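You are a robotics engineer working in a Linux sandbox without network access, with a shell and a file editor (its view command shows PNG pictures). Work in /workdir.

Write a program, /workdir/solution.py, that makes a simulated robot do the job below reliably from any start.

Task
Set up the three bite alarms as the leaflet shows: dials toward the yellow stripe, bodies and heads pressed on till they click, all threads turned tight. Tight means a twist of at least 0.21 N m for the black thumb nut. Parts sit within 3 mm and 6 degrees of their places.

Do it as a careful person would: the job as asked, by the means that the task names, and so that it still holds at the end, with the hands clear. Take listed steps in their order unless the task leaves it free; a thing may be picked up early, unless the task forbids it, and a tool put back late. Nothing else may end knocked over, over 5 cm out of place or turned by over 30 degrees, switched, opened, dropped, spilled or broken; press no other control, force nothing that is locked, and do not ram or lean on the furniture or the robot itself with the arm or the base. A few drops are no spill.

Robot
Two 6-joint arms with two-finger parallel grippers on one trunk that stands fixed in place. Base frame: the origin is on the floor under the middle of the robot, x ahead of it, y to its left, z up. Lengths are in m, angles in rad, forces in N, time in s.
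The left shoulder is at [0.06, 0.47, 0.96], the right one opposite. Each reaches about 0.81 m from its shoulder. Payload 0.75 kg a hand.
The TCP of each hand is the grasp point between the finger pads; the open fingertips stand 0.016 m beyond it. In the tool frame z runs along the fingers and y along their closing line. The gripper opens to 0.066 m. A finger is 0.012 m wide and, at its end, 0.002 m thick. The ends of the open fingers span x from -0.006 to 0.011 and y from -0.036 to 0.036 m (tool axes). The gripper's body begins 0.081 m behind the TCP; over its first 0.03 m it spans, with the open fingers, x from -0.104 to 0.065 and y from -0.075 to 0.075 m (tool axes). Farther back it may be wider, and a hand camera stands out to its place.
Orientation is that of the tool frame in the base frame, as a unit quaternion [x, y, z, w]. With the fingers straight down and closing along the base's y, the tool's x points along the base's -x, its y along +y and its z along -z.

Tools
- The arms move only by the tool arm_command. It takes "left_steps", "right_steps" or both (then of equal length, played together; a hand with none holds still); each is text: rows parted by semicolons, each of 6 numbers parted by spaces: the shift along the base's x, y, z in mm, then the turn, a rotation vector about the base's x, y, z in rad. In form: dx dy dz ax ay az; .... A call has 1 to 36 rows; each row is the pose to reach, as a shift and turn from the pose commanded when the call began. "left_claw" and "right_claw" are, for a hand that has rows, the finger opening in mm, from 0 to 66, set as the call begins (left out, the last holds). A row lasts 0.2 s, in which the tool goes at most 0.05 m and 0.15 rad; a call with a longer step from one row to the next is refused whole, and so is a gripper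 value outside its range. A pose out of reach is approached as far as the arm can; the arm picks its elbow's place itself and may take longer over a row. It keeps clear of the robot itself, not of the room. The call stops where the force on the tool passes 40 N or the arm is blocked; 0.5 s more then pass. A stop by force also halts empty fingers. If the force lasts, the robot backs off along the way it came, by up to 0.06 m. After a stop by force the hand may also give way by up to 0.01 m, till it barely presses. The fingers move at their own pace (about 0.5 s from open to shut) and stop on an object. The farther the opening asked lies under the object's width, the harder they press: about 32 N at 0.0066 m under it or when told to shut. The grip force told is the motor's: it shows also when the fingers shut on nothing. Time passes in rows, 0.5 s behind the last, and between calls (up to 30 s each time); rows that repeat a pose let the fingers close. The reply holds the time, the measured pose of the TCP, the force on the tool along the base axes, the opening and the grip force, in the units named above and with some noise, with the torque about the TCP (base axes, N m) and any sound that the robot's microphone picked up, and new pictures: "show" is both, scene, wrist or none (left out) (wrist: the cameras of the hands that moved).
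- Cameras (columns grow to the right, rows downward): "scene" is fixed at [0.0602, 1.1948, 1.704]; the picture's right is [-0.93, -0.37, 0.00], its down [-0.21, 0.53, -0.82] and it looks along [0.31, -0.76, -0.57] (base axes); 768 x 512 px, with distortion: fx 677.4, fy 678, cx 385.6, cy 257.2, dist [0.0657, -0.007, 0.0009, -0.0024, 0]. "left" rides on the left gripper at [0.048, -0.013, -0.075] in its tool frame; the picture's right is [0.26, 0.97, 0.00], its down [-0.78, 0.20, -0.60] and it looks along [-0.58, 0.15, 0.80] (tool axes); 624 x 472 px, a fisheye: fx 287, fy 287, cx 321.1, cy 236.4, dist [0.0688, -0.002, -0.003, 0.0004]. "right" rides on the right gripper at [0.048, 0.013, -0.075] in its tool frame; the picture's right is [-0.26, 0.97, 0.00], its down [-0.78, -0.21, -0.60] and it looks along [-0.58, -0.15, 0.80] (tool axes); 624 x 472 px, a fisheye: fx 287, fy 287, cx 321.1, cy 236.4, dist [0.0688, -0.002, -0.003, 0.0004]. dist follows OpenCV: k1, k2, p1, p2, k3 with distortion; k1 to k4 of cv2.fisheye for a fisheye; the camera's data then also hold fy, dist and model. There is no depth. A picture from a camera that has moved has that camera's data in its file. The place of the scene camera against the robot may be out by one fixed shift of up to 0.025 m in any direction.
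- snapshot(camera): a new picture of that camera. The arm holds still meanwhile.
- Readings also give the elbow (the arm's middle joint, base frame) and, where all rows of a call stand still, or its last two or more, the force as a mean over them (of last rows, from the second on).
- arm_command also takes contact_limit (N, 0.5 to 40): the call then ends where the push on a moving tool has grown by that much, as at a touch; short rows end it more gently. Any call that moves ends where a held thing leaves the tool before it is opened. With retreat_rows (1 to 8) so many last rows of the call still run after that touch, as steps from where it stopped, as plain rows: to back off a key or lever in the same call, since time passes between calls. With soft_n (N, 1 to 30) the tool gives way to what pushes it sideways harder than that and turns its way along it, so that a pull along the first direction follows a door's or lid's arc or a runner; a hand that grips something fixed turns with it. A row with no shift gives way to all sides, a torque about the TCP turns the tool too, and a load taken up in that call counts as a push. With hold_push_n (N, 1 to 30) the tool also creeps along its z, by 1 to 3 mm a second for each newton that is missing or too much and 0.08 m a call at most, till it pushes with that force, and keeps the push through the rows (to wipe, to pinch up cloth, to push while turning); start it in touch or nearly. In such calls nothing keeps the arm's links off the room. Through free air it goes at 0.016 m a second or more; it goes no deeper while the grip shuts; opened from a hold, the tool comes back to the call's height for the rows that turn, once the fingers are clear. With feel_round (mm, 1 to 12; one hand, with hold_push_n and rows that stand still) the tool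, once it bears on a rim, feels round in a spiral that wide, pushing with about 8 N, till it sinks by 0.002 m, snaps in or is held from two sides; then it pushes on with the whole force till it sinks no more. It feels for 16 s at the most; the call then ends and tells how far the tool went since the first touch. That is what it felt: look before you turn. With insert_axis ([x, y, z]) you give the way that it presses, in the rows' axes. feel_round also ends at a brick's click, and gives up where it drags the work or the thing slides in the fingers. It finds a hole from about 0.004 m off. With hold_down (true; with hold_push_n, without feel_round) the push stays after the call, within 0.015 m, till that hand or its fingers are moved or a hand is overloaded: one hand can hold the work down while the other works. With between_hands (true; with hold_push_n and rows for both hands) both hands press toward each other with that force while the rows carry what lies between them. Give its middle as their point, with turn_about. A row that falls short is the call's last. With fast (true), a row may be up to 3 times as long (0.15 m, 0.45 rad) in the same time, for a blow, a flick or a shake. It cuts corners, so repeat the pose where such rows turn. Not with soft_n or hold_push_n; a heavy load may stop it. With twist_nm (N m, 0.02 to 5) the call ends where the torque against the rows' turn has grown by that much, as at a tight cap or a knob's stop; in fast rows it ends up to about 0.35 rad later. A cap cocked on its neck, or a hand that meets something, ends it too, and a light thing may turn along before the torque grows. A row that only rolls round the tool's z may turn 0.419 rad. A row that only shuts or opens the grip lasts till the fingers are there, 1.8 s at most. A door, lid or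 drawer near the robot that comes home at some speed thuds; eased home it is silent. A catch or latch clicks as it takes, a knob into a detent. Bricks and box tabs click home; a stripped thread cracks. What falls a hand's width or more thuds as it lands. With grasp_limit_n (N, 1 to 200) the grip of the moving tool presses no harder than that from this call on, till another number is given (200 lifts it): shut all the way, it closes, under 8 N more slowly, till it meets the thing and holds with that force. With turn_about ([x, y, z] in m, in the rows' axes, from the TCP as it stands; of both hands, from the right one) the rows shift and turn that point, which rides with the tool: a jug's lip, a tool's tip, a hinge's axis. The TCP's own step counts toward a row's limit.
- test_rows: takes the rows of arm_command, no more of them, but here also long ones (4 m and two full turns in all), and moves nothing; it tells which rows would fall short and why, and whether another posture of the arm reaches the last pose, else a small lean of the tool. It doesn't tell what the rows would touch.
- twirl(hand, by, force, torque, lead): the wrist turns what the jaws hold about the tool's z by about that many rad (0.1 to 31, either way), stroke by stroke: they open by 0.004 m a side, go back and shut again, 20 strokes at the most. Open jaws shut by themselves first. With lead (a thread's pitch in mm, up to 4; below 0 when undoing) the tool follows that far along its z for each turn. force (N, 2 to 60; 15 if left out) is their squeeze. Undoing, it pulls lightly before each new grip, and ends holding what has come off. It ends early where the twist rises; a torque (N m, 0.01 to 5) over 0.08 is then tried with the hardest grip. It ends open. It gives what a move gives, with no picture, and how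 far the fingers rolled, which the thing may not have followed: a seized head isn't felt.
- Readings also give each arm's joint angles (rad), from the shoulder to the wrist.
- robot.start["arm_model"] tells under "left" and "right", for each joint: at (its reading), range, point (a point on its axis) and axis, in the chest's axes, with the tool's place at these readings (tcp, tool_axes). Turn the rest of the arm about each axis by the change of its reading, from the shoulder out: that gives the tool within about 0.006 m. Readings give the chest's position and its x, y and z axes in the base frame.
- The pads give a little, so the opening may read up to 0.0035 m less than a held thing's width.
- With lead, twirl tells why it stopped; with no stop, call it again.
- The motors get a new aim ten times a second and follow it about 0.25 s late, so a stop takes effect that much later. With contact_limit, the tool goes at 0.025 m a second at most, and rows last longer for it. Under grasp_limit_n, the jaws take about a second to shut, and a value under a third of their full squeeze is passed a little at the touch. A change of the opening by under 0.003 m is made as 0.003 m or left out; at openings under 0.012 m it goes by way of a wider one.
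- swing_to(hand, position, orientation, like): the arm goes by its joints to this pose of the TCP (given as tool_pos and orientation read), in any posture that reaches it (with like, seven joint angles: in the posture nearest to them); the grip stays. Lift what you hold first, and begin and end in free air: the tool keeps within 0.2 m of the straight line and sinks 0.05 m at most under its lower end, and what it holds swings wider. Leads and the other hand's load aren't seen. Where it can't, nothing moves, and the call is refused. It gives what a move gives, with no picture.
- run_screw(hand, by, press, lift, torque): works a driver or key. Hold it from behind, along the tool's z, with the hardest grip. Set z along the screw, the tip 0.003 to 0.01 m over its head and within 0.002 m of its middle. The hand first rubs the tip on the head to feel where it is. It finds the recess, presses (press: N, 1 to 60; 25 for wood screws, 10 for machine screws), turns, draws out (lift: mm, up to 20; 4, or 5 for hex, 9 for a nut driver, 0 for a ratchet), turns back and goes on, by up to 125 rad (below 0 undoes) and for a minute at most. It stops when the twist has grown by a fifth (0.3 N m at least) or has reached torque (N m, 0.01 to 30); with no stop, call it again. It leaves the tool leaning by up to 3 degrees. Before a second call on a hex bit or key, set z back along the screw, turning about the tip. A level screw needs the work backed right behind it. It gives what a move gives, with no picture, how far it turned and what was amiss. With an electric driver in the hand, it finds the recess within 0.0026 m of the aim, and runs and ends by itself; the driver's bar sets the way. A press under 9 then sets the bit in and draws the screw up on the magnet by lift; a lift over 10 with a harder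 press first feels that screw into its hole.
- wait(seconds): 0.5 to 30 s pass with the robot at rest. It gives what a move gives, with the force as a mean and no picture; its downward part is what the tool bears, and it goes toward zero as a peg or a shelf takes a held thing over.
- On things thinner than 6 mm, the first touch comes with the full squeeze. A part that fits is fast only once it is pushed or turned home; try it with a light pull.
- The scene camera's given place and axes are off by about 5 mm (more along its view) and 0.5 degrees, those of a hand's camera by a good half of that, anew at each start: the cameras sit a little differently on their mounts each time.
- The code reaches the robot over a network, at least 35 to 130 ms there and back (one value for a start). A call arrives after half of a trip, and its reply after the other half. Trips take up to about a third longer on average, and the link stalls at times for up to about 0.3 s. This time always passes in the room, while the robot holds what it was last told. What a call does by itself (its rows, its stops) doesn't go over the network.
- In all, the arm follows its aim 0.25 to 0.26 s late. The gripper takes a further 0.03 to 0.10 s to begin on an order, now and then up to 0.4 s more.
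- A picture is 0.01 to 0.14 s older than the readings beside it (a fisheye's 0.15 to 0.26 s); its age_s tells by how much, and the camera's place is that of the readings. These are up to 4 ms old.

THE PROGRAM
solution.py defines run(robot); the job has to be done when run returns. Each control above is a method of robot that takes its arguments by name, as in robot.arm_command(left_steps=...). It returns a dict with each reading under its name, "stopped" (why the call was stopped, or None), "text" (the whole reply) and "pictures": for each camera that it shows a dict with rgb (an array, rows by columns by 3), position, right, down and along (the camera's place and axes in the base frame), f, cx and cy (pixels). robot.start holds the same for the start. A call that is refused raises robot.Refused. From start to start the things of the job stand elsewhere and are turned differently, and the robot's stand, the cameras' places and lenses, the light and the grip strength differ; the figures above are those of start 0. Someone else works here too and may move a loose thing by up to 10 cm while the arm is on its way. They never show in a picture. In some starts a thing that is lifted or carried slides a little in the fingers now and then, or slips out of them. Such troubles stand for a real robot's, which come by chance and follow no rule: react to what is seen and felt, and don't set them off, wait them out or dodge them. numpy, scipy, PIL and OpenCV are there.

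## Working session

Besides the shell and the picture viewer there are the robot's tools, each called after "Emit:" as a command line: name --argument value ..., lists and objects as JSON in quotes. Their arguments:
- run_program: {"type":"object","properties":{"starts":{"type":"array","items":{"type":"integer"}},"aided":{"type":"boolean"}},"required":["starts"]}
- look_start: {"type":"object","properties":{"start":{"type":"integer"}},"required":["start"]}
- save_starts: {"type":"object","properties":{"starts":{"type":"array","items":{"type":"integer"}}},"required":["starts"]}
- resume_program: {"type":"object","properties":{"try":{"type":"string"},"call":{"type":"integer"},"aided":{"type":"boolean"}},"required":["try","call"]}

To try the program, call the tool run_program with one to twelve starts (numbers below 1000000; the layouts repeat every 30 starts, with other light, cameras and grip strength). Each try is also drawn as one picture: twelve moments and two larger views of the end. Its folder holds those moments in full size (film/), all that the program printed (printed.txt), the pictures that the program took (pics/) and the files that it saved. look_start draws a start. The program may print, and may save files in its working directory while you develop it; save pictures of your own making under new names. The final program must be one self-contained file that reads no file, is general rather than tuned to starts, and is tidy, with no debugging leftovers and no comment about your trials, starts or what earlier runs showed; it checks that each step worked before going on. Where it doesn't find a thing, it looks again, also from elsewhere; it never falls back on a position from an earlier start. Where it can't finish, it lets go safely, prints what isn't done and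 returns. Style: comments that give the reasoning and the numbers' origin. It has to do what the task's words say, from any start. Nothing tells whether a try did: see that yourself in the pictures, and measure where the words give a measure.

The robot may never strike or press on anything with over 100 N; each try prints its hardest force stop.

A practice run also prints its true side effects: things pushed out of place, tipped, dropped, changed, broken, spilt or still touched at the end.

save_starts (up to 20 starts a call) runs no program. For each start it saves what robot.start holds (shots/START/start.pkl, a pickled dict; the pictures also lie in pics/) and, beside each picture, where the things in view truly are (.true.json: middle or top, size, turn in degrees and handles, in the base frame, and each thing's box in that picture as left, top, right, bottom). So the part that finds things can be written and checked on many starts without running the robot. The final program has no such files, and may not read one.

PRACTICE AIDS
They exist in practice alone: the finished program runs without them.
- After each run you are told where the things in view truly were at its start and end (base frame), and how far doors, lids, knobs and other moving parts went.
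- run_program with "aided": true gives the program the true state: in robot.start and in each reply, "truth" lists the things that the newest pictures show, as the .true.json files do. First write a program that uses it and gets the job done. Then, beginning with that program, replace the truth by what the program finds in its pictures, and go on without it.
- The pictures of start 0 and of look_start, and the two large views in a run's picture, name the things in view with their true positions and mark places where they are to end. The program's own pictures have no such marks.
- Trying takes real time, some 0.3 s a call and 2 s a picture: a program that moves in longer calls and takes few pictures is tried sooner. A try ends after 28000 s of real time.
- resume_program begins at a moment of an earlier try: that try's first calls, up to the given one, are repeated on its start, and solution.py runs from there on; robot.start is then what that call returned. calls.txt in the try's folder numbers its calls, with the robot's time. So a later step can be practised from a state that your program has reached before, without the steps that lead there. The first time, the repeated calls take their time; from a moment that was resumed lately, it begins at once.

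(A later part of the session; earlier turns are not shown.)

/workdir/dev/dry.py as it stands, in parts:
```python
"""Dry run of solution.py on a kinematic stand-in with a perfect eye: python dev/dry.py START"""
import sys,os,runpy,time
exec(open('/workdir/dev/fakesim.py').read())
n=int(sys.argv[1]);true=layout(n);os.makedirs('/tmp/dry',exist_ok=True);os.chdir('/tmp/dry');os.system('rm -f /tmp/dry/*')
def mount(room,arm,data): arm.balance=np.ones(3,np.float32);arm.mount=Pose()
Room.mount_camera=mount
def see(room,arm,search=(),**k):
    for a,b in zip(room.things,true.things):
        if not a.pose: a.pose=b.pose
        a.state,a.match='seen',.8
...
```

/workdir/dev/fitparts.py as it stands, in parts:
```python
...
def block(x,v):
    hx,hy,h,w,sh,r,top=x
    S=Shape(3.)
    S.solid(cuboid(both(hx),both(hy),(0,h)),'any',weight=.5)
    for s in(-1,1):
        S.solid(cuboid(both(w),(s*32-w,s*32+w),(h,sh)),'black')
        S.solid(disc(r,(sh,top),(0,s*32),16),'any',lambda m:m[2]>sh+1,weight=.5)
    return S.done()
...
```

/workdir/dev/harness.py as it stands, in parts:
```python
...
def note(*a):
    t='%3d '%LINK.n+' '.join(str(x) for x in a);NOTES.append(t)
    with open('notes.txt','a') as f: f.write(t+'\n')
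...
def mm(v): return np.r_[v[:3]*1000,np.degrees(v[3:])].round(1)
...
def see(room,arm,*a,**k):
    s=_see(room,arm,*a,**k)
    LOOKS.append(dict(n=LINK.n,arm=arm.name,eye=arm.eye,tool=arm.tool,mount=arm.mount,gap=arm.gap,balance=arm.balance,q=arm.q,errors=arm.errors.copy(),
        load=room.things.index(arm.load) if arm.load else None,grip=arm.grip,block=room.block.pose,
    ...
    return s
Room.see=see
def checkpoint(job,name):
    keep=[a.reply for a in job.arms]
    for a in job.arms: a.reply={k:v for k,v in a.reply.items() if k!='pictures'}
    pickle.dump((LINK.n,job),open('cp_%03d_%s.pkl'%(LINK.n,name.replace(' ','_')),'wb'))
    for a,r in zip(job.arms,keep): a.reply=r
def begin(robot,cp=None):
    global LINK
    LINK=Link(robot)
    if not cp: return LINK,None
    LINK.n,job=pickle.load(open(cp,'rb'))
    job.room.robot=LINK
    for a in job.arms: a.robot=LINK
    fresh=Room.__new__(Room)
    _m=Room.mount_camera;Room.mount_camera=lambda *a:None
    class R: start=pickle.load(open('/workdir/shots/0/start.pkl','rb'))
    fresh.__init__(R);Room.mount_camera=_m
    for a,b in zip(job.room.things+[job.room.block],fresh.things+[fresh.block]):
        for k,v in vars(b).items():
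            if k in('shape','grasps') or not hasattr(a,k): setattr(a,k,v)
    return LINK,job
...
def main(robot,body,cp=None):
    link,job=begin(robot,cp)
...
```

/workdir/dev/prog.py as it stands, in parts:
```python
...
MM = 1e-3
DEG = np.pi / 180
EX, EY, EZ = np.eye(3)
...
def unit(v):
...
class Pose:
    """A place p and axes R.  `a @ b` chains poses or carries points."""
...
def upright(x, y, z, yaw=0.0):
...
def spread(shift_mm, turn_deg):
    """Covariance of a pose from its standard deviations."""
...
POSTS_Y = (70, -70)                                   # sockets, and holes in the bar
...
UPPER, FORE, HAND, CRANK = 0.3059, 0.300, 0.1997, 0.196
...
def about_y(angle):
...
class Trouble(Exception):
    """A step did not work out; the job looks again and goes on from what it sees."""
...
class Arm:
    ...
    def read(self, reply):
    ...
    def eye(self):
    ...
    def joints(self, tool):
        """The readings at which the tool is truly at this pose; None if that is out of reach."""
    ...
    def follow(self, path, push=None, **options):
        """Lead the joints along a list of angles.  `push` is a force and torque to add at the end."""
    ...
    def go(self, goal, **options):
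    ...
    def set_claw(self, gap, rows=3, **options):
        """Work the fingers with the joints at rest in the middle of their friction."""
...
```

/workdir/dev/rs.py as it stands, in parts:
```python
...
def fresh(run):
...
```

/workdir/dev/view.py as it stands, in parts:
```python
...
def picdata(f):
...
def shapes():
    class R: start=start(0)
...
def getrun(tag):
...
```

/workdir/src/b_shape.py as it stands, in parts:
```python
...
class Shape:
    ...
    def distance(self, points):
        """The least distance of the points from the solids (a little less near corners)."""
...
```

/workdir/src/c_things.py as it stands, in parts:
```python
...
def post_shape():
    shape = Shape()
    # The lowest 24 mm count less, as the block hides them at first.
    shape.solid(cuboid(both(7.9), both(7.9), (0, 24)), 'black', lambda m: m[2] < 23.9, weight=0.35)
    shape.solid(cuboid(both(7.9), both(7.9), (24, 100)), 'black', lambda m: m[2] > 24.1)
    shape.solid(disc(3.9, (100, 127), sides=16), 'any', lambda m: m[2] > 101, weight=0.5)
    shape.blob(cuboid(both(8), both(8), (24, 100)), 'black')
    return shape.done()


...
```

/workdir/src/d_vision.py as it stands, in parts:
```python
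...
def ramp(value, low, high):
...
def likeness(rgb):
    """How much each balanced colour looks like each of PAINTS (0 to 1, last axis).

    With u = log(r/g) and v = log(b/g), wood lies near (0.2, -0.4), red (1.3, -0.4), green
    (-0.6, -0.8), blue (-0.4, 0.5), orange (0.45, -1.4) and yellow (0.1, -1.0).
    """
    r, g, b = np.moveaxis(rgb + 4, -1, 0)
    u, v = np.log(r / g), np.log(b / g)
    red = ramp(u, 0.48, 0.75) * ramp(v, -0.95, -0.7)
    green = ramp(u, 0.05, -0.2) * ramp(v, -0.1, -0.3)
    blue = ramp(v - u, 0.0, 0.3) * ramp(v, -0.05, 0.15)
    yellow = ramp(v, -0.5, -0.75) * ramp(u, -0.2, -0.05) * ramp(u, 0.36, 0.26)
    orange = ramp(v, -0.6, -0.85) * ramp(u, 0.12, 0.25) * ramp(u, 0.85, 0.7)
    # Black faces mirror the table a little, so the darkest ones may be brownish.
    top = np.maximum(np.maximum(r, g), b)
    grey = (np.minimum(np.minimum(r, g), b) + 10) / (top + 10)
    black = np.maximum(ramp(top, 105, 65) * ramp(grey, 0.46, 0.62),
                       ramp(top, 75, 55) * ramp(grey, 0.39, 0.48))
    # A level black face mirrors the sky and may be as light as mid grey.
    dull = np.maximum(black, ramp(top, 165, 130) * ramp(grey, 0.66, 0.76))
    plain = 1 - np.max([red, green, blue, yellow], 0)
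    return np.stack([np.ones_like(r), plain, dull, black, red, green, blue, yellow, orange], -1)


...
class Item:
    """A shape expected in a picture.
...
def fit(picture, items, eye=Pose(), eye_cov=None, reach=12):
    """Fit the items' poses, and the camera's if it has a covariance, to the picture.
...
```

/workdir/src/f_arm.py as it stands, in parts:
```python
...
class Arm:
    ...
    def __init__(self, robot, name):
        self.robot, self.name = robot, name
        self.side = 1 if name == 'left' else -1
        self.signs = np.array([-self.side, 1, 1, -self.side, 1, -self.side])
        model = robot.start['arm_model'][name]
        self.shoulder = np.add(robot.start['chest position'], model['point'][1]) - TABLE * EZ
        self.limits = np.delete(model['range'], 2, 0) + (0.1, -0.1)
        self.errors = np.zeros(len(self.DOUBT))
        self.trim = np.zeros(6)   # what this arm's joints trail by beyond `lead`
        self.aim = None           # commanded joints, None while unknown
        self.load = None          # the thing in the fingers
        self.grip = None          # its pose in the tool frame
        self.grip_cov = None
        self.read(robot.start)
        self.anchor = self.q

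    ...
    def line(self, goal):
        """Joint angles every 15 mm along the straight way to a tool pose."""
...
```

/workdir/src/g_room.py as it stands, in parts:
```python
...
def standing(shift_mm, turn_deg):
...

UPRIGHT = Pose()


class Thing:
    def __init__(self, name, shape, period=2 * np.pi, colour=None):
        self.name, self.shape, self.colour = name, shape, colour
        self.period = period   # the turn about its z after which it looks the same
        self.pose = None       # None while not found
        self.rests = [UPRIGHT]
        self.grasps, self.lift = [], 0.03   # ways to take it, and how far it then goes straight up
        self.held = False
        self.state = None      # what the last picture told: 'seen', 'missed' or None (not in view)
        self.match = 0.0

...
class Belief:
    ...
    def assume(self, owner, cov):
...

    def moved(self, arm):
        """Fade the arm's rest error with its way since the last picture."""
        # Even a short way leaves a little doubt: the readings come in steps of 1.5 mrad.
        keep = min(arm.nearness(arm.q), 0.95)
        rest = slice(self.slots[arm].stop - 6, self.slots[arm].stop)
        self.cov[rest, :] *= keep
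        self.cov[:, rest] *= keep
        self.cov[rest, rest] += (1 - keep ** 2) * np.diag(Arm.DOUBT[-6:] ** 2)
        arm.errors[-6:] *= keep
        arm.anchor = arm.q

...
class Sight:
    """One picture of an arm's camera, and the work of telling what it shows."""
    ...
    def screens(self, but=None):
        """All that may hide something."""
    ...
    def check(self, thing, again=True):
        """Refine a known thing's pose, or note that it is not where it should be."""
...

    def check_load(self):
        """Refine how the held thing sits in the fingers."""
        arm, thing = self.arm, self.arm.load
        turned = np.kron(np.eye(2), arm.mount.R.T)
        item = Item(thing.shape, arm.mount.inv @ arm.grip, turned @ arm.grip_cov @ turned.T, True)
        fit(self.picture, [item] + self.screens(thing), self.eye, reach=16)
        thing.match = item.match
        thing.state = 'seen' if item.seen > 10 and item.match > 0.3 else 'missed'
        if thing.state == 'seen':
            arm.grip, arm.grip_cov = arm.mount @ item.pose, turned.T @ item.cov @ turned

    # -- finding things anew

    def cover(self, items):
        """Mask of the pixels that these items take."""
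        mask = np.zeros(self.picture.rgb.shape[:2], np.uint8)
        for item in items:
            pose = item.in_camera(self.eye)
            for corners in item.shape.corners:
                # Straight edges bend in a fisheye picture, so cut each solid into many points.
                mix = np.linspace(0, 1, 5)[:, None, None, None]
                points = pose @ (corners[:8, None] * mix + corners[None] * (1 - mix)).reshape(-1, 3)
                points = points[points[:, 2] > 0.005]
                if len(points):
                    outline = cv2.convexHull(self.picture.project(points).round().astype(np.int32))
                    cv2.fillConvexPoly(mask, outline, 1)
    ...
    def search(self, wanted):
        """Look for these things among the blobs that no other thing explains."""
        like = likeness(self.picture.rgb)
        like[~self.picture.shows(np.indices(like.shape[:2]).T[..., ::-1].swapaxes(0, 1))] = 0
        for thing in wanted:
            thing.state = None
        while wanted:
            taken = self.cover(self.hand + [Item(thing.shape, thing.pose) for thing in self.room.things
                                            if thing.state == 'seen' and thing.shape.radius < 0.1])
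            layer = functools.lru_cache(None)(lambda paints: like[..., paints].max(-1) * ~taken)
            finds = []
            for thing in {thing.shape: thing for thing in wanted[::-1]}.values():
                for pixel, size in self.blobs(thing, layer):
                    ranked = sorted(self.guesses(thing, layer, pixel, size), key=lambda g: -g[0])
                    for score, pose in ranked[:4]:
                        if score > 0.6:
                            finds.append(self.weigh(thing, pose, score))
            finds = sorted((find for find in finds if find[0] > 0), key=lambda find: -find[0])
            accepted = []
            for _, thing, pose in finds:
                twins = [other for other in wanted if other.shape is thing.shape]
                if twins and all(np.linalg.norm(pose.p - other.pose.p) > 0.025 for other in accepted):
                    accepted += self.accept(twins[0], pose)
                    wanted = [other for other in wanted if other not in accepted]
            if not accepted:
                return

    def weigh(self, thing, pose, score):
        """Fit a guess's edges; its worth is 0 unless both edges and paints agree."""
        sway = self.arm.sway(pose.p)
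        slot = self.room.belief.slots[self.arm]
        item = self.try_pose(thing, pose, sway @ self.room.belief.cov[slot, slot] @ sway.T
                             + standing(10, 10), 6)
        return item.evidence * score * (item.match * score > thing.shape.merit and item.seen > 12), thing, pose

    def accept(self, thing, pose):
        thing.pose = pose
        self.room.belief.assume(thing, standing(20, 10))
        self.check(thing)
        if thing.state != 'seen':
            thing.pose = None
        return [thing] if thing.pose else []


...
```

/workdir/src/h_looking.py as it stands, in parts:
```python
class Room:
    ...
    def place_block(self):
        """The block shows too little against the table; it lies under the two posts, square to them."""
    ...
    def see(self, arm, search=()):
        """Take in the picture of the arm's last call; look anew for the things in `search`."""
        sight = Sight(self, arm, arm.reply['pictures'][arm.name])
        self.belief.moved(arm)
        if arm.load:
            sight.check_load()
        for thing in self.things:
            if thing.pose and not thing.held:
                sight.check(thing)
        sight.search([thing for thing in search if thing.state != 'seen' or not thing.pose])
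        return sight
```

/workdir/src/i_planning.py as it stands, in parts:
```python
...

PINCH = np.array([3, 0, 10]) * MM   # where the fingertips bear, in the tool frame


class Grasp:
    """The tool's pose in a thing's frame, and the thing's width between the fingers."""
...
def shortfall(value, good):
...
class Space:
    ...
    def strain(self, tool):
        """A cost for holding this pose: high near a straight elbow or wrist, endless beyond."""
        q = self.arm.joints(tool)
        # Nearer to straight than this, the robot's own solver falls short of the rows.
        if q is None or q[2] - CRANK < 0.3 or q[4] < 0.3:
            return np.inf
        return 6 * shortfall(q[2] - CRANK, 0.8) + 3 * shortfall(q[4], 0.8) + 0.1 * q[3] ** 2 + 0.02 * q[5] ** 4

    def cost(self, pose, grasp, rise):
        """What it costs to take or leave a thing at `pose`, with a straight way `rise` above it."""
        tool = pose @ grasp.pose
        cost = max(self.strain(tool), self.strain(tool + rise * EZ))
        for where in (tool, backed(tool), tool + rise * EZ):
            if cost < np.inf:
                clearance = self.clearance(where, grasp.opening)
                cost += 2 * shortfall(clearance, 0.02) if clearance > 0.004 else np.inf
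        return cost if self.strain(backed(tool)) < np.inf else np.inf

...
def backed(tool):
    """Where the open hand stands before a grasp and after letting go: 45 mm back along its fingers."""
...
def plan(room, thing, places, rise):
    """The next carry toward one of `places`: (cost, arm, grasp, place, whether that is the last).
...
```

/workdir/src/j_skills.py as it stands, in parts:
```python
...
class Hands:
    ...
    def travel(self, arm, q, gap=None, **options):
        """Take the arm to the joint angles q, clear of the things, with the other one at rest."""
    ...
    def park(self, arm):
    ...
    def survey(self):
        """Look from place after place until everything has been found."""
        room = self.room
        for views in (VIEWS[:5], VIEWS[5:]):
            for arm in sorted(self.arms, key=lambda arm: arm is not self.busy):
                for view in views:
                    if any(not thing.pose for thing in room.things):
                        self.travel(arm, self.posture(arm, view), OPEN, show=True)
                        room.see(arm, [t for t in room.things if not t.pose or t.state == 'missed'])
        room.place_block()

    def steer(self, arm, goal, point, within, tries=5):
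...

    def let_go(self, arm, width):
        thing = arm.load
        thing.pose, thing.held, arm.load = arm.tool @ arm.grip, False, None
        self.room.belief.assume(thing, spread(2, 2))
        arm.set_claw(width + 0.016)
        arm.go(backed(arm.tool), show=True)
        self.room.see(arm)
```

```bash
cd /workdir && python - <<'E'
s=open('src/g_room.py').read()
s=s.replace('''    def moved(self, arm):''','''    def tie(self, thing, base, play):
        """From now on the thing goes with its base, but for some play."""
        lever = np.eye(6)
        lever[:3, 3:] = np.cross(np.eye(3), thing.pose.p - base.pose.p).T
        slot, rows = self.slots[thing], lever @ self.cov[self.slots[base]]
        self.cov[slot, :], self.cov[:, slot] = rows, rows.T
        self.cov[slot, slot] = rows[:, self.slots[base]] @ lever.T + play

    def moved(self, arm):''')
s=s.replace('''        self.held = False
''','''        self.held = False
        self.place = None      # where it has been mounted
''')
s=s.replace('''                twins = [other for other in wanted if other.shape is thing.shape]
                if twins and all(np.linalg.norm(pose.p - other.pose.p) > 0.025 for other in accepted):
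                    accepted += self.accept(twins[0], pose)
                    wanted = [other for other in wanted if other not in accepted]
''','''                twins = [other for other in wanted if other.shape is thing.shape]
                if twins and not self.collides(thing, pose, wanted):
                    # Of equal things, take the one that was last seen nearest to here.
                    accepted += self.accept(min(twins, key=lambda twin: np.linalg.norm(
                        twin.pose.p - pose.p) if twin.pose else 0.04), pose)
                    wanted = [other for other in wanted if other not in accepted]
''')
s=s.replace('''    def weigh(self, thing, pose, score):''','''    def collides(self, thing, pose, but):
        """Whether the thing, at this pose, would have its middle in or right by another."""
        middle = pose @ thing.shape.middle[None]
        return any(other.shape.distance(other.pose.inv @ middle) < 0.005
                   for other in self.room.things + [self.room.block]
                   if other.pose and not other.held and other not in but)

    def weigh(self, thing, pose, score):''')
s=s.replace('''        thing.pose = pose
        self.room.belief.assume(thing, standing(20, 10))
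        self.check(thing)
        if thing.state != 'seen':
            thing.pose = None
        return [thing] if thing.pose else []
''','''        before, thing.pose = thing.pose, pose
        self.room.belief.assume(thing, standing(20, 10))
        self.check(thing)
        if thing.state != 'seen':
            thing.pose = before
        return [thing] if thing.state == 'seen' else []
''')
open('src/g_room.py','w').write(s)

s=open('src/h_looking.py').read()
s=s.replace('''        sight.search([thing for thing in search if thing.state != 'seen' or not thing.pose])
''','''        sight.search([thing for thing in search if thing.state != 'seen' or not thing.pose])
        if not self.block.pose and all(post.pose for post in self.posts):
            self.place_block()
''')
open('src/h_looking.py','w').write(s)

s=open('src/i_planning.py').read()
s=s.replace('''    def cost(self, pose, grasp, rise):
        """What it costs to take or leave a thing at `pose`, with a straight way `rise` above it."""
        tool = pose @ grasp.pose
        cost = max(self.strain(tool), self.strain(tool + rise * EZ))
''','''    def cost(self, pose, grasp, rise):
        """What it costs to take or leave a thing at `pose`, with a straight way `rise` above it."""
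        tool = pose @ grasp.pose
        cost = max(self.strain(tool), self.strain(tool + rise * EZ))
        # The camera should see the thing's foot: the picture ends 0.8 rad from its middle.
        _, down, ahead = (tool @ self.arm.mount).inv @ (pose.p - 0.01 * EZ)
        cost += 2 * ramp(math.atan2(-down, ahead), 0.65, 0.95)
''')
open('src/i_planning.py','w').write(s)

s=open('src/j_skills.py').read()
s=s.replace("        room.place_block()\n","")
s=s[:s.index("    def let_go(")]+'''    def let_go(self, arm, grasp, pose):
        """Open the fingers and draw them back from the thing, which should then stand at `pose`."""
        thing = arm.load
        thing.pose, thing.held, arm.load = pose, False, None
        arm.set_claw(grasp.width + 0.016)
        arm.go(backed(arm.tool), show=True)

    def lower(self, arm, pose, height, **options):
        """Take the held thing to this height over a pose, and look.  Returns how it lies from the pose."""
        arm.go((pose() + height * EZ) @ arm.grip.inv, show=True, **options)
        self.room.see(arm)
        return (arm.tool @ arm.grip) - pose()

    def put_down(self, arm, grasp, spot):
        thing = arm.load
        self.travel(arm, arm.joints((spot + 0.015 * EZ) @ arm.grip.inv), show=True)
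        self.room.see(arm)
        self.lower(arm, lambda: spot, -0.004)
        pose = arm.tool @ arm.grip
        self.let_go(arm, grasp, upright(*pose.p[:2], 0, pose.yaw))
        self.room.belief.assume(thing, standing(3, 3))
        self.room.see(arm)

    def hover(self, arm, place):
        """Bring the held thing to 4 mm over the mouth of its place."""
        self.travel(arm, arm.joints((place.pose() + (place.depth + 0.018) * EZ) @ arm.grip.inv), show=True)
        self.room.see(arm)
        for _ in range(3):
            off = self.lower(arm, place.pose, place.depth + 0.005)
            if np.linalg.norm(off[:2]) < 0.002:
                break

    def enter(self, arm, place):
        """Lower the thing into its place; where it lands on the rim, feel round for the way in."""
        for radius in (0, 2, 3, 4):
            arm.grip_cov = arm.grip_cov + spread(0.7, 1.5)
            sunk = place.depth - 0.009
            if radius:
                self.lower(arm, place.pose, place.depth + 0.004)
                goal = (place.pose() + sunk * EZ) @ arm.grip.inv
                turns = np.linspace(0, 1, 25)
                arm.follow([arm.joints(goal + radius * MM * math.sin(np.pi * s) * np.array(
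                    [math.cos(6 * np.pi * s), math.sin(6 * np.pi * s), 0])) for s in turns], push=np.zeros(6), show=True)
                self.room.see(arm)
                off = (arm.tool @ arm.grip) - place.pose()
            else:
                off = self.lower(arm, place.pose, sunk, push=np.zeros(6))
            if off[2] < place.depth - 0.0035:
                return
        raise Trouble('the %s does not go in' % arm.load.name)

    def press(self, arm, place, force):
        arm.grip_cov = arm.grip_cov + spread(0.7, 1.5)
        return self.lower(arm, place.pose, 0, push=np.r_[0, 0, -force, 0, 0, 0], rest=3)


class Place:
    """Where a part belongs: at `seat` on its base, after going `depth` deep into or over it."""

    def __init__(self, base, seat, depth):
        self.base, self.seat, self.depth = base, seat, depth * MM

    def pose(self):
        return self.base.pose @ self.seat
'''
open('src/j_skills.py','w').write(s)
s=open('dev/harness.py').read()
s=s.replace("def checkpoint(","""_lower=Hands.lower
def lower(H,arm,pose,height,**k):
    off=_lower(H,arm,pose,height,**k)
    note('  lower %.0f'%(height*1000),'push %.0f'%-k['push'][2] if k.get('push') is not None else '',mm(off),'F',arm.force,'m%.2f'%arm.load.match,'grip',mm(arm.grip-GRIP0[0]),[t.name[:5]+'%.0f'%(t.match*100) for t in H.room.things if t.state=='seen' and not t.held and (t.place or t.name=='plate')],sound(arm.heard))
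    return off
Hands.lower=lower
GRIP0=[Pose()]
def sound(t):
    import re
    return ' '.join(l for l in t.splitlines() if re.search('click|thud|crack|heard|sound',l))[:90]
_take=Hands.take
def take(H,arm,thing,grasp):
    GRIP0[0]=grasp.pose.inv;_take(H,arm,thing,grasp);note('  took',thing.name,'gap %.1f'%(arm.gap*1000),mm(arm.grip-grasp.pose.inv),'m%.2f'%thing.match)
Hands.take=take
def checkpoint(""")
open('dev/harness.py','w').write(s)
s=open('dev/dry.py').read()
s=s.replace("arm.mount=Pose()","arm.mount=Pose((.048,0,-.075),np.array([[0,1,0],[-.8,0,-.6],[-.6,0,.8]]).T)").replace("    for a,b in zip(room.things,true.things):","    room.block.pose=true.block.pose\n    for a,b in zip(room.things,true.things):")
open('dev/dry.py','w').write(s)
E
cat > dev/x2.py <<'E'
import sys;sys.path.insert(0,'/workdir/dev')
from harness import *
def bring(H,thing,places):
    room=H.room
    while 1:
        poses=[p.pose() for p in places]
        cost,arm,G,spot,last=plan(room,thing,poses,places[0].depth+.01);note('plan',thing.name,arm.name,G.heading,G.tilt,G.height,'%.1f'%cost,spot.p*1000,last)
        H.take(arm,thing,G)
        if last: return arm,G,places[poses.index(spot)]
        H.put_down(arm,G,spot)
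def done(H,arm,G,place,play):
    thing=arm.load;H.let_go(arm,G,place.pose());thing.place=place;H.room.belief.tie(thing,place.base,play);H.room.see(arm)
    note('left',mm(thing.pose-place.pose()),thing.state,'%.2f'%thing.match)
def body(link,H):
    H=Hands(link);room=H.room;H.survey();checkpoint(H,'survey')
    note([(t.name,None) for t in room.things if not t.pose])
    for post,y in zip(sorted(room.posts,key=lambda t:-t.pose.p[1]),POSTS_Y):
        arm,G,place=bring(H,post,[Place(room.plate,upright(0,y*MM,.008,k*np.pi/2),32) for k in range(4)])
        H.hover(arm,place);H.enter(arm,place);H.press(arm,place,18);done(H,arm,G,place,spread(.5,1))
    checkpoint(H,'posts')
    arm,G,place=bring(H,room.bar,[Place(room.plate,upright(0,0,.108),28)])
    H.hover(arm,place);checkpoint(H,'hover');H.enter(arm,place);H.press(arm,place,10);done(H,arm,G,place,spread(1.5,1))
    checkpoint(H,'bar')
    H.park(arm)
def run(robot): main(robot,body)
E
cp dev/x2.py solution.py; python dev/build.py; python dev/dry.py 0; grep -v lower /tmp/dry/notes.txt | cut -c1-150
```

```text
dry: 3s cpu, 136s robot
  3 []
  3 plan post right 0 20 85 3.4 [380.  -0.   0.] False
  8   took post gap 15.0 [-1.2  0.   0.1  0.  -0.   0. ] m0.80
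 12 plan post left -90 30 85 0.3 [590. 120.   8.] True
 17   took post gap 15.0 [-0.5  0.  -0.2 -0.  -0.   0. ] m0.80
 23 left [0. 0. 0. 0. 0. 0.] seen 0.80
 23 plan post right 90 55 60 4.1 [590. -20.   8.] True
 28   took post gap 15.0 [ 0.1  0.  -0.5  0.   0.  -0. ] m0.80
 34 left [0. 0. 0. 0. 0. 0.] seen 0.80
 34 plan bar left 0 50 21 1.0 [590.  50. 108.] True
 39   took bar gap 9.5 [3.1 0.  0.1 0.  0.3 0. ] m0.80
 45 left [0. 0. 0. 0. 0. 0.] seen 0.80
```

Emit:
run_program --starts '[0]'

```text
start 0: the program ran to its end; ended at 121 s after 44 calls; force stops 0; side effects: bz post1 is still touched; picture: runs/011_start0/film.png
truly, at the start (base frame, m): square post middle [0.61, -0.218, 0.81], turned -90.0 degrees; square post middle [0.61, -0.282, 0.81], turned -90.0 degrees; buzz bar middle [0.456, 0.081, 0.754], turned -90.0 degrees; alarm battery middle [0.384, -0.256, 0.764], turned -110.0 degrees; alarm battery middle [0.646, -0.279, 0.764], turned -81.0 degrees; alarm battery middle [0.617, -0.39, 0.764], turned -111.0 degrees; black thumb nut middle [0.34, -0.107, 0.748], turned -102.0 degrees; black thumb nut middle [0.529, -0.26, 0.748], turned -106.0 degrees; red alarm body middle [0.459, 0.381, 0.773], turned -72.0 degrees; red alarm head middle [0.577, 0.453, 0.77], turned -70.0 degrees; green alarm body middle [0.469, 0.481, 0.773], turned -116.0 degrees; green alarm head middle [0.541, 0.275, 0.77], turned -89.0 degrees; blue alarm body middle [0.372, 0.25, 0.773], turned -97.0 degrees; blue alarm head middle [0.531, 0.347, 0.77], turned -122.0 degrees
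truly, at the end (base frame, m): square post middle [0.59, 0.12, 0.812], turned 0.0 degrees; square post middle [0.591, -0.019, 0.817], turned 179.0 degrees; buzz bar middle [0.456, 0.081, 0.754], turned -90.0 degrees; alarm battery middle [0.646, -0.279, 0.764], turned -81.0 degrees; alarm battery middle [0.617, -0.39, 0.764], turned -111.0 degrees; black thumb nut middle [0.34, -0.107, 0.748], turned -102.0 degrees; black thumb nut middle [0.529, -0.26, 0.748], turned -106.0 degrees; red alarm body middle [0.459, 0.381, 0.773], turned -72.0 degrees; red alarm head middle [0.577, 0.453, 0.77], turned -70.0 degrees; green alarm body middle [0.469, 0.481, 0.773], turned -116.0 degrees; green alarm head middle [0.541, 0.275, 0.77], turned -89.0 degrees; blue alarm body middle [0.372, 0.25, 0.773], turned -97.0 degrees; blue alarm head middle [0.531, 0.347, 0.77], turned -122.0 degrees
        ~~~~~~~~~~^^^^^^^^^^^^^^^^^^^^^^^^^^^^^^^^^^^^^^^^^^^^^^^^^^^^^^^^^^^^^^^
  File "/workdir/dev/harness.py", line 36, in lower
    off=_lower(H,arm,pose,height,**k)
  File "/workdir/dev/prog.py", line 1447, in lower
    arm.go((pose() + height * EZ) @ arm.grip.inv, show=True, **options)
    ~~~~~~^^^^^^^^^^^^^^^^^^^^^^^^^^^^^^^^^^^^^^^^^^^^^^^^^^^^^^^^^^^^^
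  File "/workdir/dev/prog.py", line 812, in go
    self.follow(self.line(goal), **options)
                ~~~~~~~~~^^^^^^
  File "/workdir/dev/prog.py", line 808, in line
    raise Trouble('out of reach')
prog.Trouble: out of reach
```

```bash
cd /workdir && cut -c1-200 runs/011_start0/notes.txt; ls runs/011_start0
```

```text
 16 []
 16 plan post right 0 20 85 3.3 [380.  -0.   0.] False
 21   took post gap 15.0 [-0.7  1.5 -1.5 -1.1 -0.2  0.1] m0.72
 23   lower -4  [ 1.3  1.4  0.3 -0.1 -0.4  0.1] F [ 1.7  5.3 13.8] m0.30 grip [-0.8  1.3 -1.5 -1.1 -0.2  0. ] ['plate59'] 
 25 plan post left -90 30 85 0.2 [591.2 122.9   8.1] True
 30   took post gap 15.0 [-2.2 -0.6  1.6  0.8  0.3  0. ] m0.83
 32   lower 37  [-0.9  0.7 35.7  0.3 -0.1 -0.1] F [ 2.7 -2.6  3.3] m0.61 grip [-2.  -0.4  1.6  0.9  0.3  0.5] ['plate55'] 
 33   lower 23 push -0 [ 0.1  0.1 21.3  0.1 -1.3  0. ] F [ 2.2 -2.   2.9] m0.69 grip [-1.1 -0.4  2.5  0.6 -0.8  0.6] ['plate54'] 
 34   lower 0 push 18 [ 0.2  0.2 -0.5 -0.2  1.1 -0.4] F [-7.5  6.3 17. ] m0.71 grip [-0.9 -0.3  3.1  0.9  0.3  0.8] ['plate54'] 
 36 left [-0.1 -0.2 -0.1 -0.  -0.7  0.4] seen 0.74
 36 plan post right 90 50 85 5.5 [592.1 -16.7   8.1] True
 41   took post gap 15.0 [-0.7  0.5 -2.2 -1.4  0.8 -0.8] m0.63
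 43   lower 37  [-1.1  0.1 37.   0.1 -0.2  0. ] F [-2.2 -1.3  2.2] m0.56 grip [-0.1  0.6 -2.6 -1.2  0.9 -0.7] ['plate60'] 
 44   lower 23 push -0 [ 0.5  0.4 25.4 -0.8 -1.3  0.6] F [-8.1 -8.2  2.3] m0.55 grip [ 1.2  0.  -1.6 -1.1 -0.2 -1.5] ['plate56'] 
 44 Traceback (most recent call last):
  File "/workdir/dev/harness.py", line 72, in main
    try: body(link,job)
         ~~~~^^^^^^^^^^
  File "solution.py", line 19, in body
    H.hover(arm,place);H.enter(arm,place);H.press(arm,place,18);done(H,arm,G,place,spread(.5,1))
                                          ~~~~~~~^^^^^^^^^^^^^^
  File "/workdir/dev/prog.py", line 1491, in press
    return self.lower(arm, place.pose, 0, push=np.r_[0, 0, -force, 0, 0, 0], rest=3)
           ~~~~~~~~~~^^^^^^^^^^^^^^^^^^^^^^^^^^^^^^^^^^^^^^^^^^^^^^^^^^^^^^^^^^^^^^^
  File "/workdir/dev/harness.py", line 36, in lower
    off=_lower(H,arm,pose,height,**k)
  File "/workdir/dev/prog.py", line 1447, in lower
    arm.go((pose() + height * EZ) @ arm.grip.inv, show=True, **options)
    ~~~~~~^^^^^^^^^^^^^^^^^^^^^^^^^^^^^^^^^^^^^^^^^^^^^^^^^^^^^^^^^^^^^
  File "/workdir/dev/prog.py", line 812, in go
    self.follow(self.line(goal), **options)
                ~~~~~~~~~^^^^^^
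  File "/workdir/dev/prog.py", line 808, in line
    raise Trouble('out of reach')
prog.Trouble: out of reach

calls.txt
cp_016_survey.pkl
film
film.png
log.pkl
notes.txt
pics
printed.txt
solution.py
```

```bash
cd /workdir && python - <<'E'
import sys;sys.path.insert(0,'dev')
from view import *
run,log,PM=getrun('011')
for l in log['looks'][-6:]: print(l['n'],l['q'],l['tool'].p,l['tool'].R[:,2],(l['errors']*1000).round())
E
python dev/view.py 011 23 32 39 41 43 44
```

```text
38 [-0.01  0.92  0.98  0.92  1.38 -1.77] [ 0.62 -0.32  0.13] [-0.02  0.77 -0.64] [ 12.  10.  -0. -25.  -7. -77.  -3.  -6.  -2.   4.   1.   6.   1.  -0.  -0.   1.  -0.   0.  -1.   2.   3.]
39 [ 0.04  0.94  1.05  0.96  1.27 -1.81] [ 0.61 -0.29  0.1 ] [-0.02  0.77 -0.64] [ 12.   9.  -2. -25.  -5. -77.  -3.  -5.  -4.   4.   1.   5.   1.  -0.  -0.   1.   0.   1.   1.   1.   4.]
41 [ 0.04  0.88  1.03  0.93  1.32 -1.73] [ 0.61 -0.29  0.14] [-0.01  0.77 -0.64] [ 12.   8.  -3. -25.  -3. -77.  -2.  -4.  -3.   4.   1.   5.   1.  -0.  -0.   0.   0.   0.   2.   1.   5.]
42 [ 0.88  1.05  0.65 -0.8   0.99  1.3 ] [ 0.59 -0.02  0.15] [ 0.77 -0.02 -0.64] [ 13.   8.  -2. -25.  -4. -77.  -2.  -4.  -4.   4.   1.   5.   1.  -0.  -0.  -0.   0.  -0.   2.  -0.   0.]
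43 [ 0.88  1.06  0.68 -0.81  0.96  1.33] [ 0.59 -0.02  0.14] [ 0.77 -0.01 -0.64] [ 12.   8.  -4. -25.  -3. -78.  -2.  -4.  -3.   4.   0.   5.   1.  -0.  -0.   0.  -1.  -0.   1.  -3.   2.]
44 [ 0.88  1.08  0.67 -0.82  0.96  1.34] [ 0.59 -0.02  0.13] [ 0.77 -0.02 -0.64] [ 12.   8.  -3. -25.  -2. -78.  -1.  -4.  -3.   4.   1.   5.   1.  -0.   0.   0.  -0.  -1.   2.  -3.   1.]
```

View /tmp/a.png

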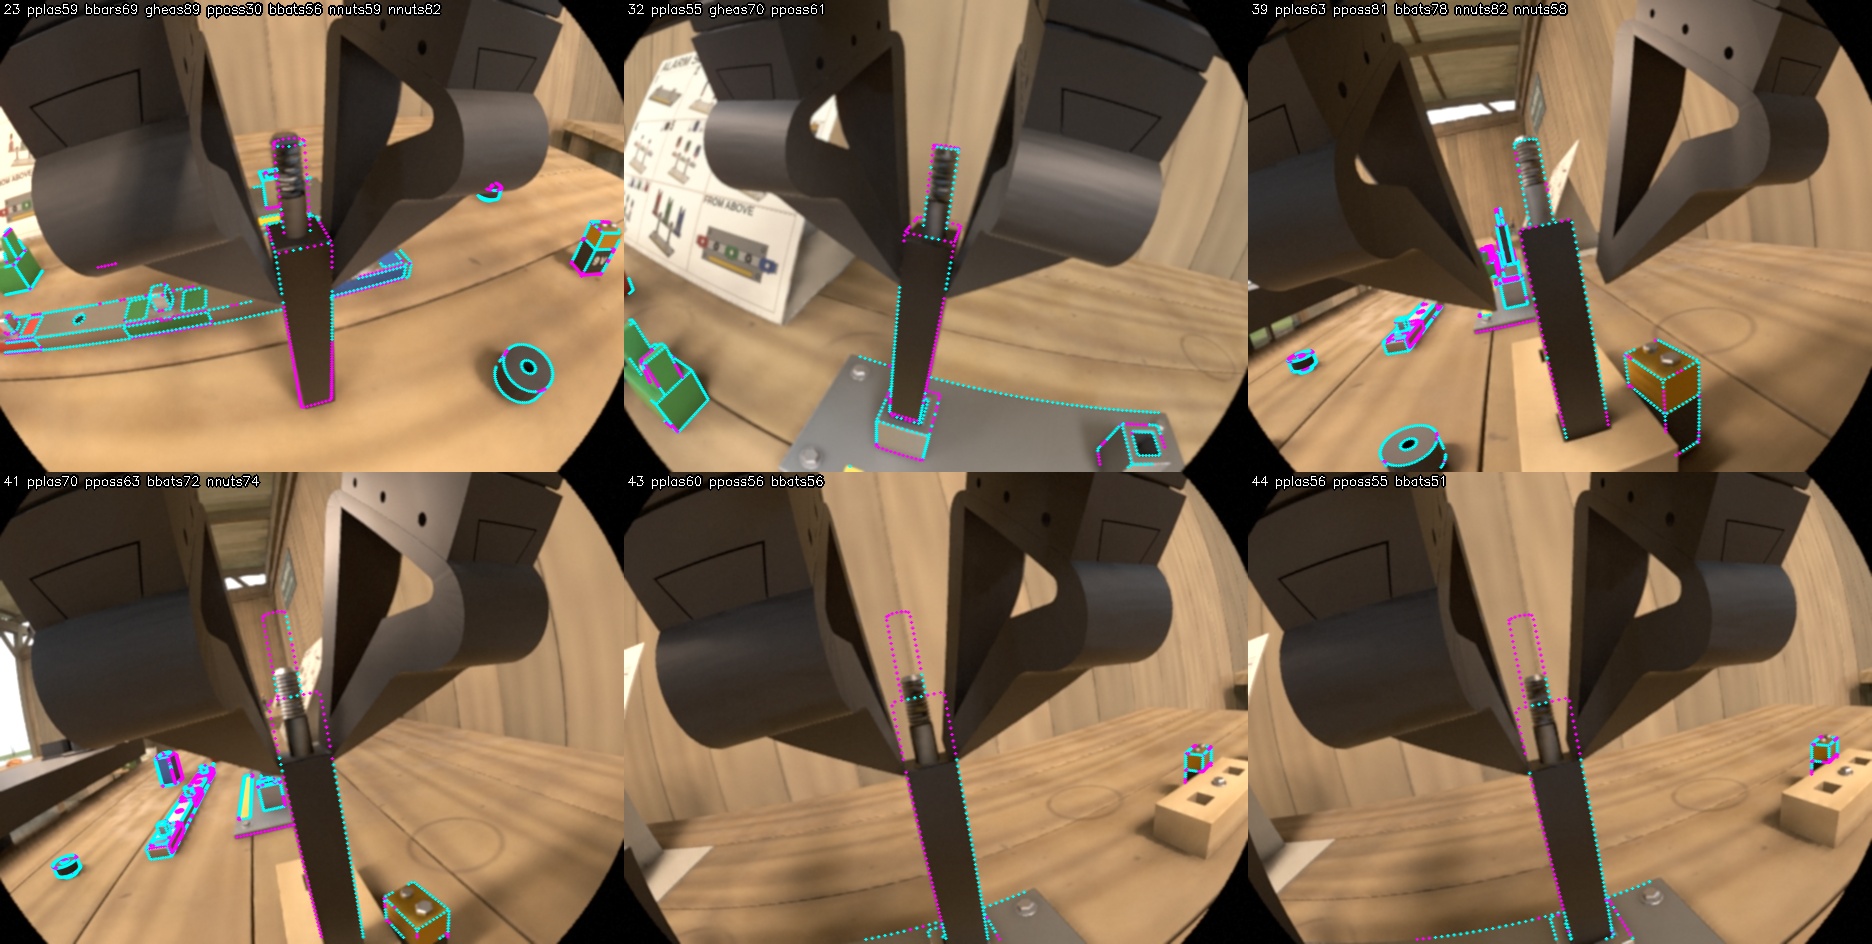

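```bash
cd /workdir && python - <<'E'
import sys;sys.path.insert(0,'dev')
from view import *
run,log,PM=getrun('011')
for c in log['calls']:
    if c['n'] in (40,41,34): print(c['n'],c['r']['text'][:900],{k:v for k,v in c['r'].items() if k not in('text',) and not k.startswith(('left','right','chest'))},'\n')
E
```

```text
34 clock: 93.5
left_tool_pos: [0.5876, 0.1128, 0.8462]
left_orientation: [-0.009, 0.964, 0.005, 0.265]
left_ft_force: [-4.8, 3.3, 19.1]
left_mean force: [-7.51, 6.31, 17.04]
left_moment: [0.01, 0.0, 0.02]
left_finger_gap: 0.015
left_grasp_force: 32.3
left_joint angles: [0.702, 0.885, 0.0, 0.976, -0.445, 0.915, 0.93]
left_elbow: [0.2661, 0.2962, 1.1039]
right_tool_pos: [0.2977, -0.5197, 1.0176]
right_orientation: [0.0, 0.996, 0.001, 0.088]
right_ft_force: [3.0, -1.1, -0.1]
right_mean force: [3.13, -1.12, -0.21]
right_moment: [-0.03, 0.0, 0.02]
right_finger_gap: 0.032
right_grasp_force: 0.1
right_joint angles: [-0.241, -0.49, 0.0, 2.19, 0.045, 1.272, -0.253]
right_elbow: [-0.026, -0.4489, 1.2529]
left joints allow a turn about the tool's z of: [3.84, -2.094]
chest position: [-0.0003, -0.0, 0.9602]
chest axes: [[1.0, 0.0, 0.0004], [0.0, 1.0, 0.0], [-0.0004, 0.0, 1.0]] {'stopped': None, 'clock': 93.5} 

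40 clock: 109.1
left_tool_pos: [0.2994, 0.52, 1.0195]
left_orientation: [-0.002, 0.996, -0.002, 0.087]
left_ft_force: [5.1, 0.5, -0.1]
left_mean force: [6.02, 0.48, 0.41]
left_moment: [0.11, -0.13, 0.08]
left_finger_gap: 0.032
left_grasp_force: 0.0
left_joint angles: [-0.241, -0.483, 0.0, 2.178, 0.045, 1.279, -0.246]
left_elbow: [-0.0241, 0.449, 1.2533]
right_tool_pos: [0.6113, -0.2882, 0.8406]
right_orientation: [-0.61, 0.663, 0.317, 0.296]
right_ft_force: [-5.9, -0.5, -0.8]
right_mean force: [-5.89, -0.14, 0.12]
right_moment: [0.01, -0.1, -0.14]
right_finger_gap: 0.0152
right_grasp_force: 32.1
right_joint angles: [0.047, 0.941, 0.0, 1.054, 0.955, 1.272, -1.805]
right_elbow: [0.3369, -0.457, 1.0891]
right joints allow a turn about the tool's z of: [4.712, -1.222]
chest position: [0.0, -0.0, 0.9602]
chest axes: [[1.0, 0.0, 0.0], [0.0, 1.0, 0.0], [0.0, 0.0, 1.0]] {'stopped': None, 'clock': 109.1} 

41 clock: 111.1
left_tool_pos: [0.2991, 0.5199, 1.0194]
left_orientation: [-0.002, 0.996, -0.002, 0.087]
left_ft_force: [5.8, 1.1, -0.3]
left_mean force: [5.31, 0.6, 0.2]
left_moment: [0.09, -0.16, 0.0]
left_finger_gap: 0.032
left_grasp_force: 0.0
left_joint angles: [-0.241, -0.483, 0.0, 2.178, 0.045, 1.279, -0.246]
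left_elbow: [-0.0241, 0.449, 1.2533]
right_tool_pos: [0.6119, -0.2887, 0.8822]
right_orientation: [-0.609, 0.664, 0.317, 0.295]
right_ft_force: [1.4, -0.1, -5.8]
right_mean force: [0.98, 0.29, -5.69]
right_moment: [0.02, -0.18, -0.18]
right_finger_gap: 0.015
right_grasp_force: 32.0
right_joint angles: [0.045, 0.876, 0.0, 1.033, 0.934, 1.321, -1.728]
right_elbow: [0.328, -0.458, 1.106]
right joints allow a turn about the tool's z of: [4.712, -1.222]
chest position: [0.0, -0.0, 0.9602]
chest axes: [[1.0, 0.0, 0.0], [0.0, 1.0, 0.0], [0.0, 0.0, 1.0]] {'stopped': None, 'clock': 111.1} 
```

```bash
cd /workdir && python - <<'E'
s=open('src/f_arm.py').read()
s=s.replace("+ (0.1, -0.1)","+ (0.01, -0.01)")
open('src/f_arm.py','w').write(s)
s=open('src/i_planning.py').read()
s=s.replace('''        if q is None or q[2] - CRANK < 0.3 or q[4] < 0.3:
            return np.inf
        return 6 * shortfall(q[2] - CRANK, 0.8) + 3 * shortfall(q[4], 0.8) + 0.1 * q[3] ** 2 + 0.02 * q[5] ** 4
''','''        if q is None or q[2] - CRANK < 0.3 or q[4] < 0.3:
            return np.inf
        # A hard press needs an aim about 0.07 rad beyond where the shoulder stands.
        spare = np.abs(self.arm.limits - q[:, None]).min() - 0.07
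        if spare < 0:
            return np.inf
        return (6 * shortfall(q[2] - CRANK, 0.8) + 3 * shortfall(q[4], 0.8) + 2 * shortfall(spare, 0.12)
                + 0.1 * q[3] ** 2 + 0.02 * q[5] ** 4)
''')
open('src/i_planning.py','w').write(s)
s=open('src/d_vision.py').read()
s=s.replace("""    # A level black face mirrors the sky and may be as light as mid grey.
    dull = np.maximum(black, ramp(top, 165, 130) * ramp(grey, 0.66, 0.76))
""","""    # At a grazing angle they turn as light as mid grey under the sky, or dark brown over the table.
    dull = np.maximum(ramp(top, 165, 130) * ramp(grey, 0.66, 0.76), ramp(top, 120, 90) * ramp(grey, 0.39, 0.48))
""")
open('src/d_vision.py','w').write(s)
s=open('src/c_things.py').read()
s=s.replace("(0, 24)), 'black', lambda m: m[2] < 23.9","(0, 24)), 'dull', lambda m: m[2] < 23.9").replace("(24, 100)), 'black', lambda m: m[2] > 24.1)","(24, 100)), 'dull', lambda m: m[2] > 24.1)")
open('src/c_things.py','w').write(s)
s=open('src/g_room.py').read()
a=s.index("    def check_load(");b=s.index("    # -- finding things anew")
s=s[:a]+'''    def check_load(self):
        """Refine how the held thing sits in the fingers, where it may have slid down or swung."""
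        arm, thing = self.arm, self.arm.load
        turned = np.kron(np.eye(2), arm.mount.R.T)

        def fitted(grip, cov):
            item = Item(thing.shape, arm.mount.inv @ grip, turned @ cov @ turned.T, True)
            fit(self.picture, [item] + self.screens(thing), self.eye, reach=16)
            return item

        def likeliest(kept, grips):
            other = max((fitted(grip, BETWEEN_PADS) for grip in grips), key=lambda item: item.evidence)
            return other if other.evidence > 1.1 * abs(kept.evidence) + 2 else kept

        down = unit(-arm.tool.R[2] * (1, 0, 1))
        item = fitted(arm.grip, arm.grip_cov)
        item = likeliest(item, [arm.grip + down * slide * MM for slide in (0, 6, 12, 18, 24, 30)])
        item = likeliest(item, [Pose(PINCH, about_y(swing * DEG)) @ Pose(-PINCH) @ arm.mount @ item.pose
                                for swing in (-20, -10, 10, 20)])
        thing.match = item.match
        thing.state = 'seen' if item.seen > 10 and item.match > 0.3 else 'missed'
        if thing.state == 'seen':
            arm.grip, arm.grip_cov = arm.mount @ item.pose, turned.T @ item.cov @ turned

'''+s[b:]
s=s.replace('''UPRIGHT = Pose()
''','''# Between the pads a thing can slide and swing, but hardly move along their closing line.
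BETWEEN_PADS = spread((3, 1, 3), (2, 5, 2))
PINCH = np.array([3, 0, 10]) * MM   # where the fingertips bear, in the tool frame
UPRIGHT = Pose()
''')
open('src/g_room.py','w').write(s)
s=open('src/i_planning.py').read()
s=s.replace("PINCH = np.array([3, 0, 10]) * MM   # where the fingertips bear, in the tool frame\n\n\n","")
open('src/i_planning.py','w').write(s)
E
python dev/build.py
cat > dev/rl.py <<'E'
"""Refit the load in logged looks, starting from the look before: rl.py RUN n..."""
import sys;sys.path.insert(0,'/workdir/dev')
from view import *
def restore(room,l,PM):
    arm=room.arms[l['arm']=='right'];arm.q=arm.anchor=l['q'];arm.errors=l['errors'].copy();arm.mount=l['mount'];arm.gap=l['gap'];arm.balance=l['balance']
    for t,(_,p,held,st,m) in zip(room.things,l['things']): t.pose,t.held,t.state=p,held,st
    room.block.pose=l['block'];arm.load=None if l['load'] is None else room.things[l['load']];arm.grip=l['grip']
    return arm,Sight(room,arm,picdata(PM[l['n']]))
if __name__=='__main__':
    import time
    run,log,PM=getrun(sys.argv[1]);room=shapes()
    for l in log['looks']:
        if l['load'] is None: continue
        arm,s=restore(room,l,PM);arm.grip_cov=spread(1,1.5);t=time.time();s.check_load()
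        print(l['n'],arm.load.name,mm(arm.grip-l['grip']),'%.2f -> %.2f'%(l['things'][l['load']][4],arm.load.match),'%.1fs'%(time.time()-t))
E
python dev/rl.py 011; python dev/rl.py 010 | head -12; python dev/dry.py 0; grep plan /tmp/dry/notes.txt | cut -c1-150
```

```text
21 post [ 0.18  0.07 -0.01 -0.15  0.12 -0.26] 0.72 -> 0.83 0.1s
22 post [-0.01 -0.11  0.2   0.09  0.14  0.12] 0.70 -> 0.86 0.1s
23 post [ 1.27 -1.32 -0.69  0.76  1.01 -0.7 ] 0.30 -> 0.83 0.1s
30 post [-0.07  0.05  0.17 -0.06  0.04 -0.1 ] 0.83 -> 0.89 0.1s
31 post [ 0.72  0.31  1.37 -0.67 -1.26 -0.22] 0.63 -> 0.79 0.1s
32 post [ 1.82 -0.02  0.48 -0.57 -0.38 -0.42] 0.61 -> 0.79 0.1s
33 post [ 0.46 -0.17 -0.22 -0.07  0.25 -0.33] 0.69 -> 0.78 0.1s
34 post [ 0.38 -0.26 -0.31  0.04  0.16 -0.18] 0.71 -> 0.78 0.1s
41 post [17.2  -0.21 15.34  0.94 -0.09  0.77] 0.63 -> 0.90 0.1s
42 post [16.65 -0.24 13.83  1.15  0.26  0.96] 0.55 -> 0.89 0.1s
43 post [16.58 -0.16 13.84  1.32  0.34  1.19] 0.56 -> 0.89 0.1s
44 post [16.34  0.12 11.34  0.57  2.97  1.26] 0.55 -> 0.87 0.1s
32 post [ 0.    0.03  0.02 -0.09 -0.02 -0.05] 0.77 -> 0.86 0.1s
33 post [ 0.11 -0.15 -0.2   0.84  1.33  0.68] 0.78 -> 0.89 0.1s
34 post [ 0.02 -0.14 -0.19  0.7   0.72  0.45] 0.80 -> 0.89 0.1s
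35 post [ 0.13 -0.07 -0.27  0.67  0.36  0.4 ] 0.84 -> 0.89 0.1s
36 post [ 1.7   0.56 -2.21  0.96  1.05  0.85] 0.85 -> 0.87 0.1s
37 post [ 1.47  0.43 -1.83  1.13  0.83  0.87] 0.86 -> 0.87 0.1s
38 post [ 0.25  0.08 -0.35  0.13  0.16  0.11] 0.82 -> 0.86 0.1s
39 post [ 0.06 -0.05 -0.11  0.34  0.12  0.17] 0.81 -> 0.85 0.1s
40 post [ 0.01 -0.04 -0.03  0.25  0.08  0.12] 0.76 -> 0.83 0.1s
41 post [-0.01 -0.06 -0.01  0.27  0.05  0.12] 0.79 -> 0.85 0.1s
47 post [ 0.    0.01 -0.01 -0.   -0.01 -0.  ] 0.82 -> 0.87 0.1s
48 post [-0.07 -0.03  0.23 -0.24 -0.14 -0.18] 0.80 -> 0.90 0.1s
dry: 4s cpu, 135s robot
  3 plan post right 0 20 85 3.4 [380.  -0.   0.] False
 12 plan post left -90 30 85 0.3 [590. 120.   8.] True
 23 plan post right 90 55 85 6.5 [590. -20.   8.] True
 34 plan bar left 0 50 21 1.0 [590.  50. 108.] True
```

```bash
cd /workdir && python - <<'E'
s=open('dev/x2.py').read()
s=s.replace("    H=Hands(link);room=H.room;H.survey();checkpoint(H,'survey')\n","    if not H: H=Hands(link);H.survey();checkpoint(H,'survey')\n    room=H.room\n")
s=s.replace("main(robot,body)","main(robot,body,'/workdir/runs/011_start0/cp_016_survey.pkl')")
open('dev/x2.py','w').write(s)
s=open('dev/harness.py').read()
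s=s.replace("    for a,b in zip(job.room.things+","    for a,b in zip(job.arms,fresh.arms): a.limits=b.limits\n    for a,b in zip(job.room.things+")
open('dev/harness.py','w').write(s)
E
cp dev/x2.py solution.py
```

```text
(no output)
```

Emit:
resume_program --try "011_start0" --call 16

```text
start 0: the program ran to its end; ended at 191 s after 50 calls; force stops 0; side effects: none; picture: runs/012_start0/film.png
truly, at the start (base frame, m): square post middle [0.61, -0.218, 0.81], turned -90.0 degrees; square post middle [0.61, -0.282, 0.81], turned -90.0 degrees; buzz bar middle [0.456, 0.081, 0.754], turned -90.0 degrees; alarm battery middle [0.384, -0.256, 0.764], turned -110.0 degrees; alarm battery middle [0.646, -0.279, 0.764], turned -81.0 degrees; alarm battery middle [0.617, -0.39, 0.764], turned -111.0 degrees; black thumb nut middle [0.34, -0.107, 0.748], turned -102.0 degrees; black thumb nut middle [0.529, -0.26, 0.748], turned -106.0 degrees; red alarm body middle [0.459, 0.381, 0.773], turned -72.0 degrees; red alarm head middle [0.577, 0.453, 0.77], turned -70.0 degrees; green alarm body middle [0.469, 0.481, 0.773], turned -116.0 degrees; green alarm head middle [0.541, 0.275, 0.77], turned -89.0 degrees; blue alarm body middle [0.372, 0.25, 0.773], turned -97.0 degrees; blue alarm head middle [0.531, 0.347, 0.77], turned -122.0 degrees
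truly, at the end (base frame, m): square post middle [0.59, 0.12, 0.812], turned 0.0 degrees; square post middle [0.59, -0.02, 0.812], turned 180.0 degrees; buzz bar middle [0.59, 0.05, 0.862], turned -90.0 degrees; alarm battery middle [0.384, -0.256, 0.764], turned -110.0 degrees; alarm battery middle [0.646, -0.279, 0.764], turned -81.0 degrees; alarm battery middle [0.617, -0.39, 0.764], turned -111.0 degrees; black thumb nut middle [0.34, -0.107, 0.748], turned -102.0 degrees; black thumb nut middle [0.529, -0.26, 0.748], turned -106.0 degrees; red alarm body middle [0.459, 0.381, 0.773], turned -72.0 degrees; red alarm head middle [0.577, 0.453, 0.77], turned -70.0 degrees; green alarm body middle [0.469, 0.481, 0.773], turned -116.0 degrees; green alarm head middle [0.541, 0.275, 0.77], turned -89.0 degrees; blue alarm body middle [0.372, 0.25, 0.773], turned -97.0 degrees; blue alarm head middle [0.531, 0.347, 0.77], turned -122.0 degrees
```

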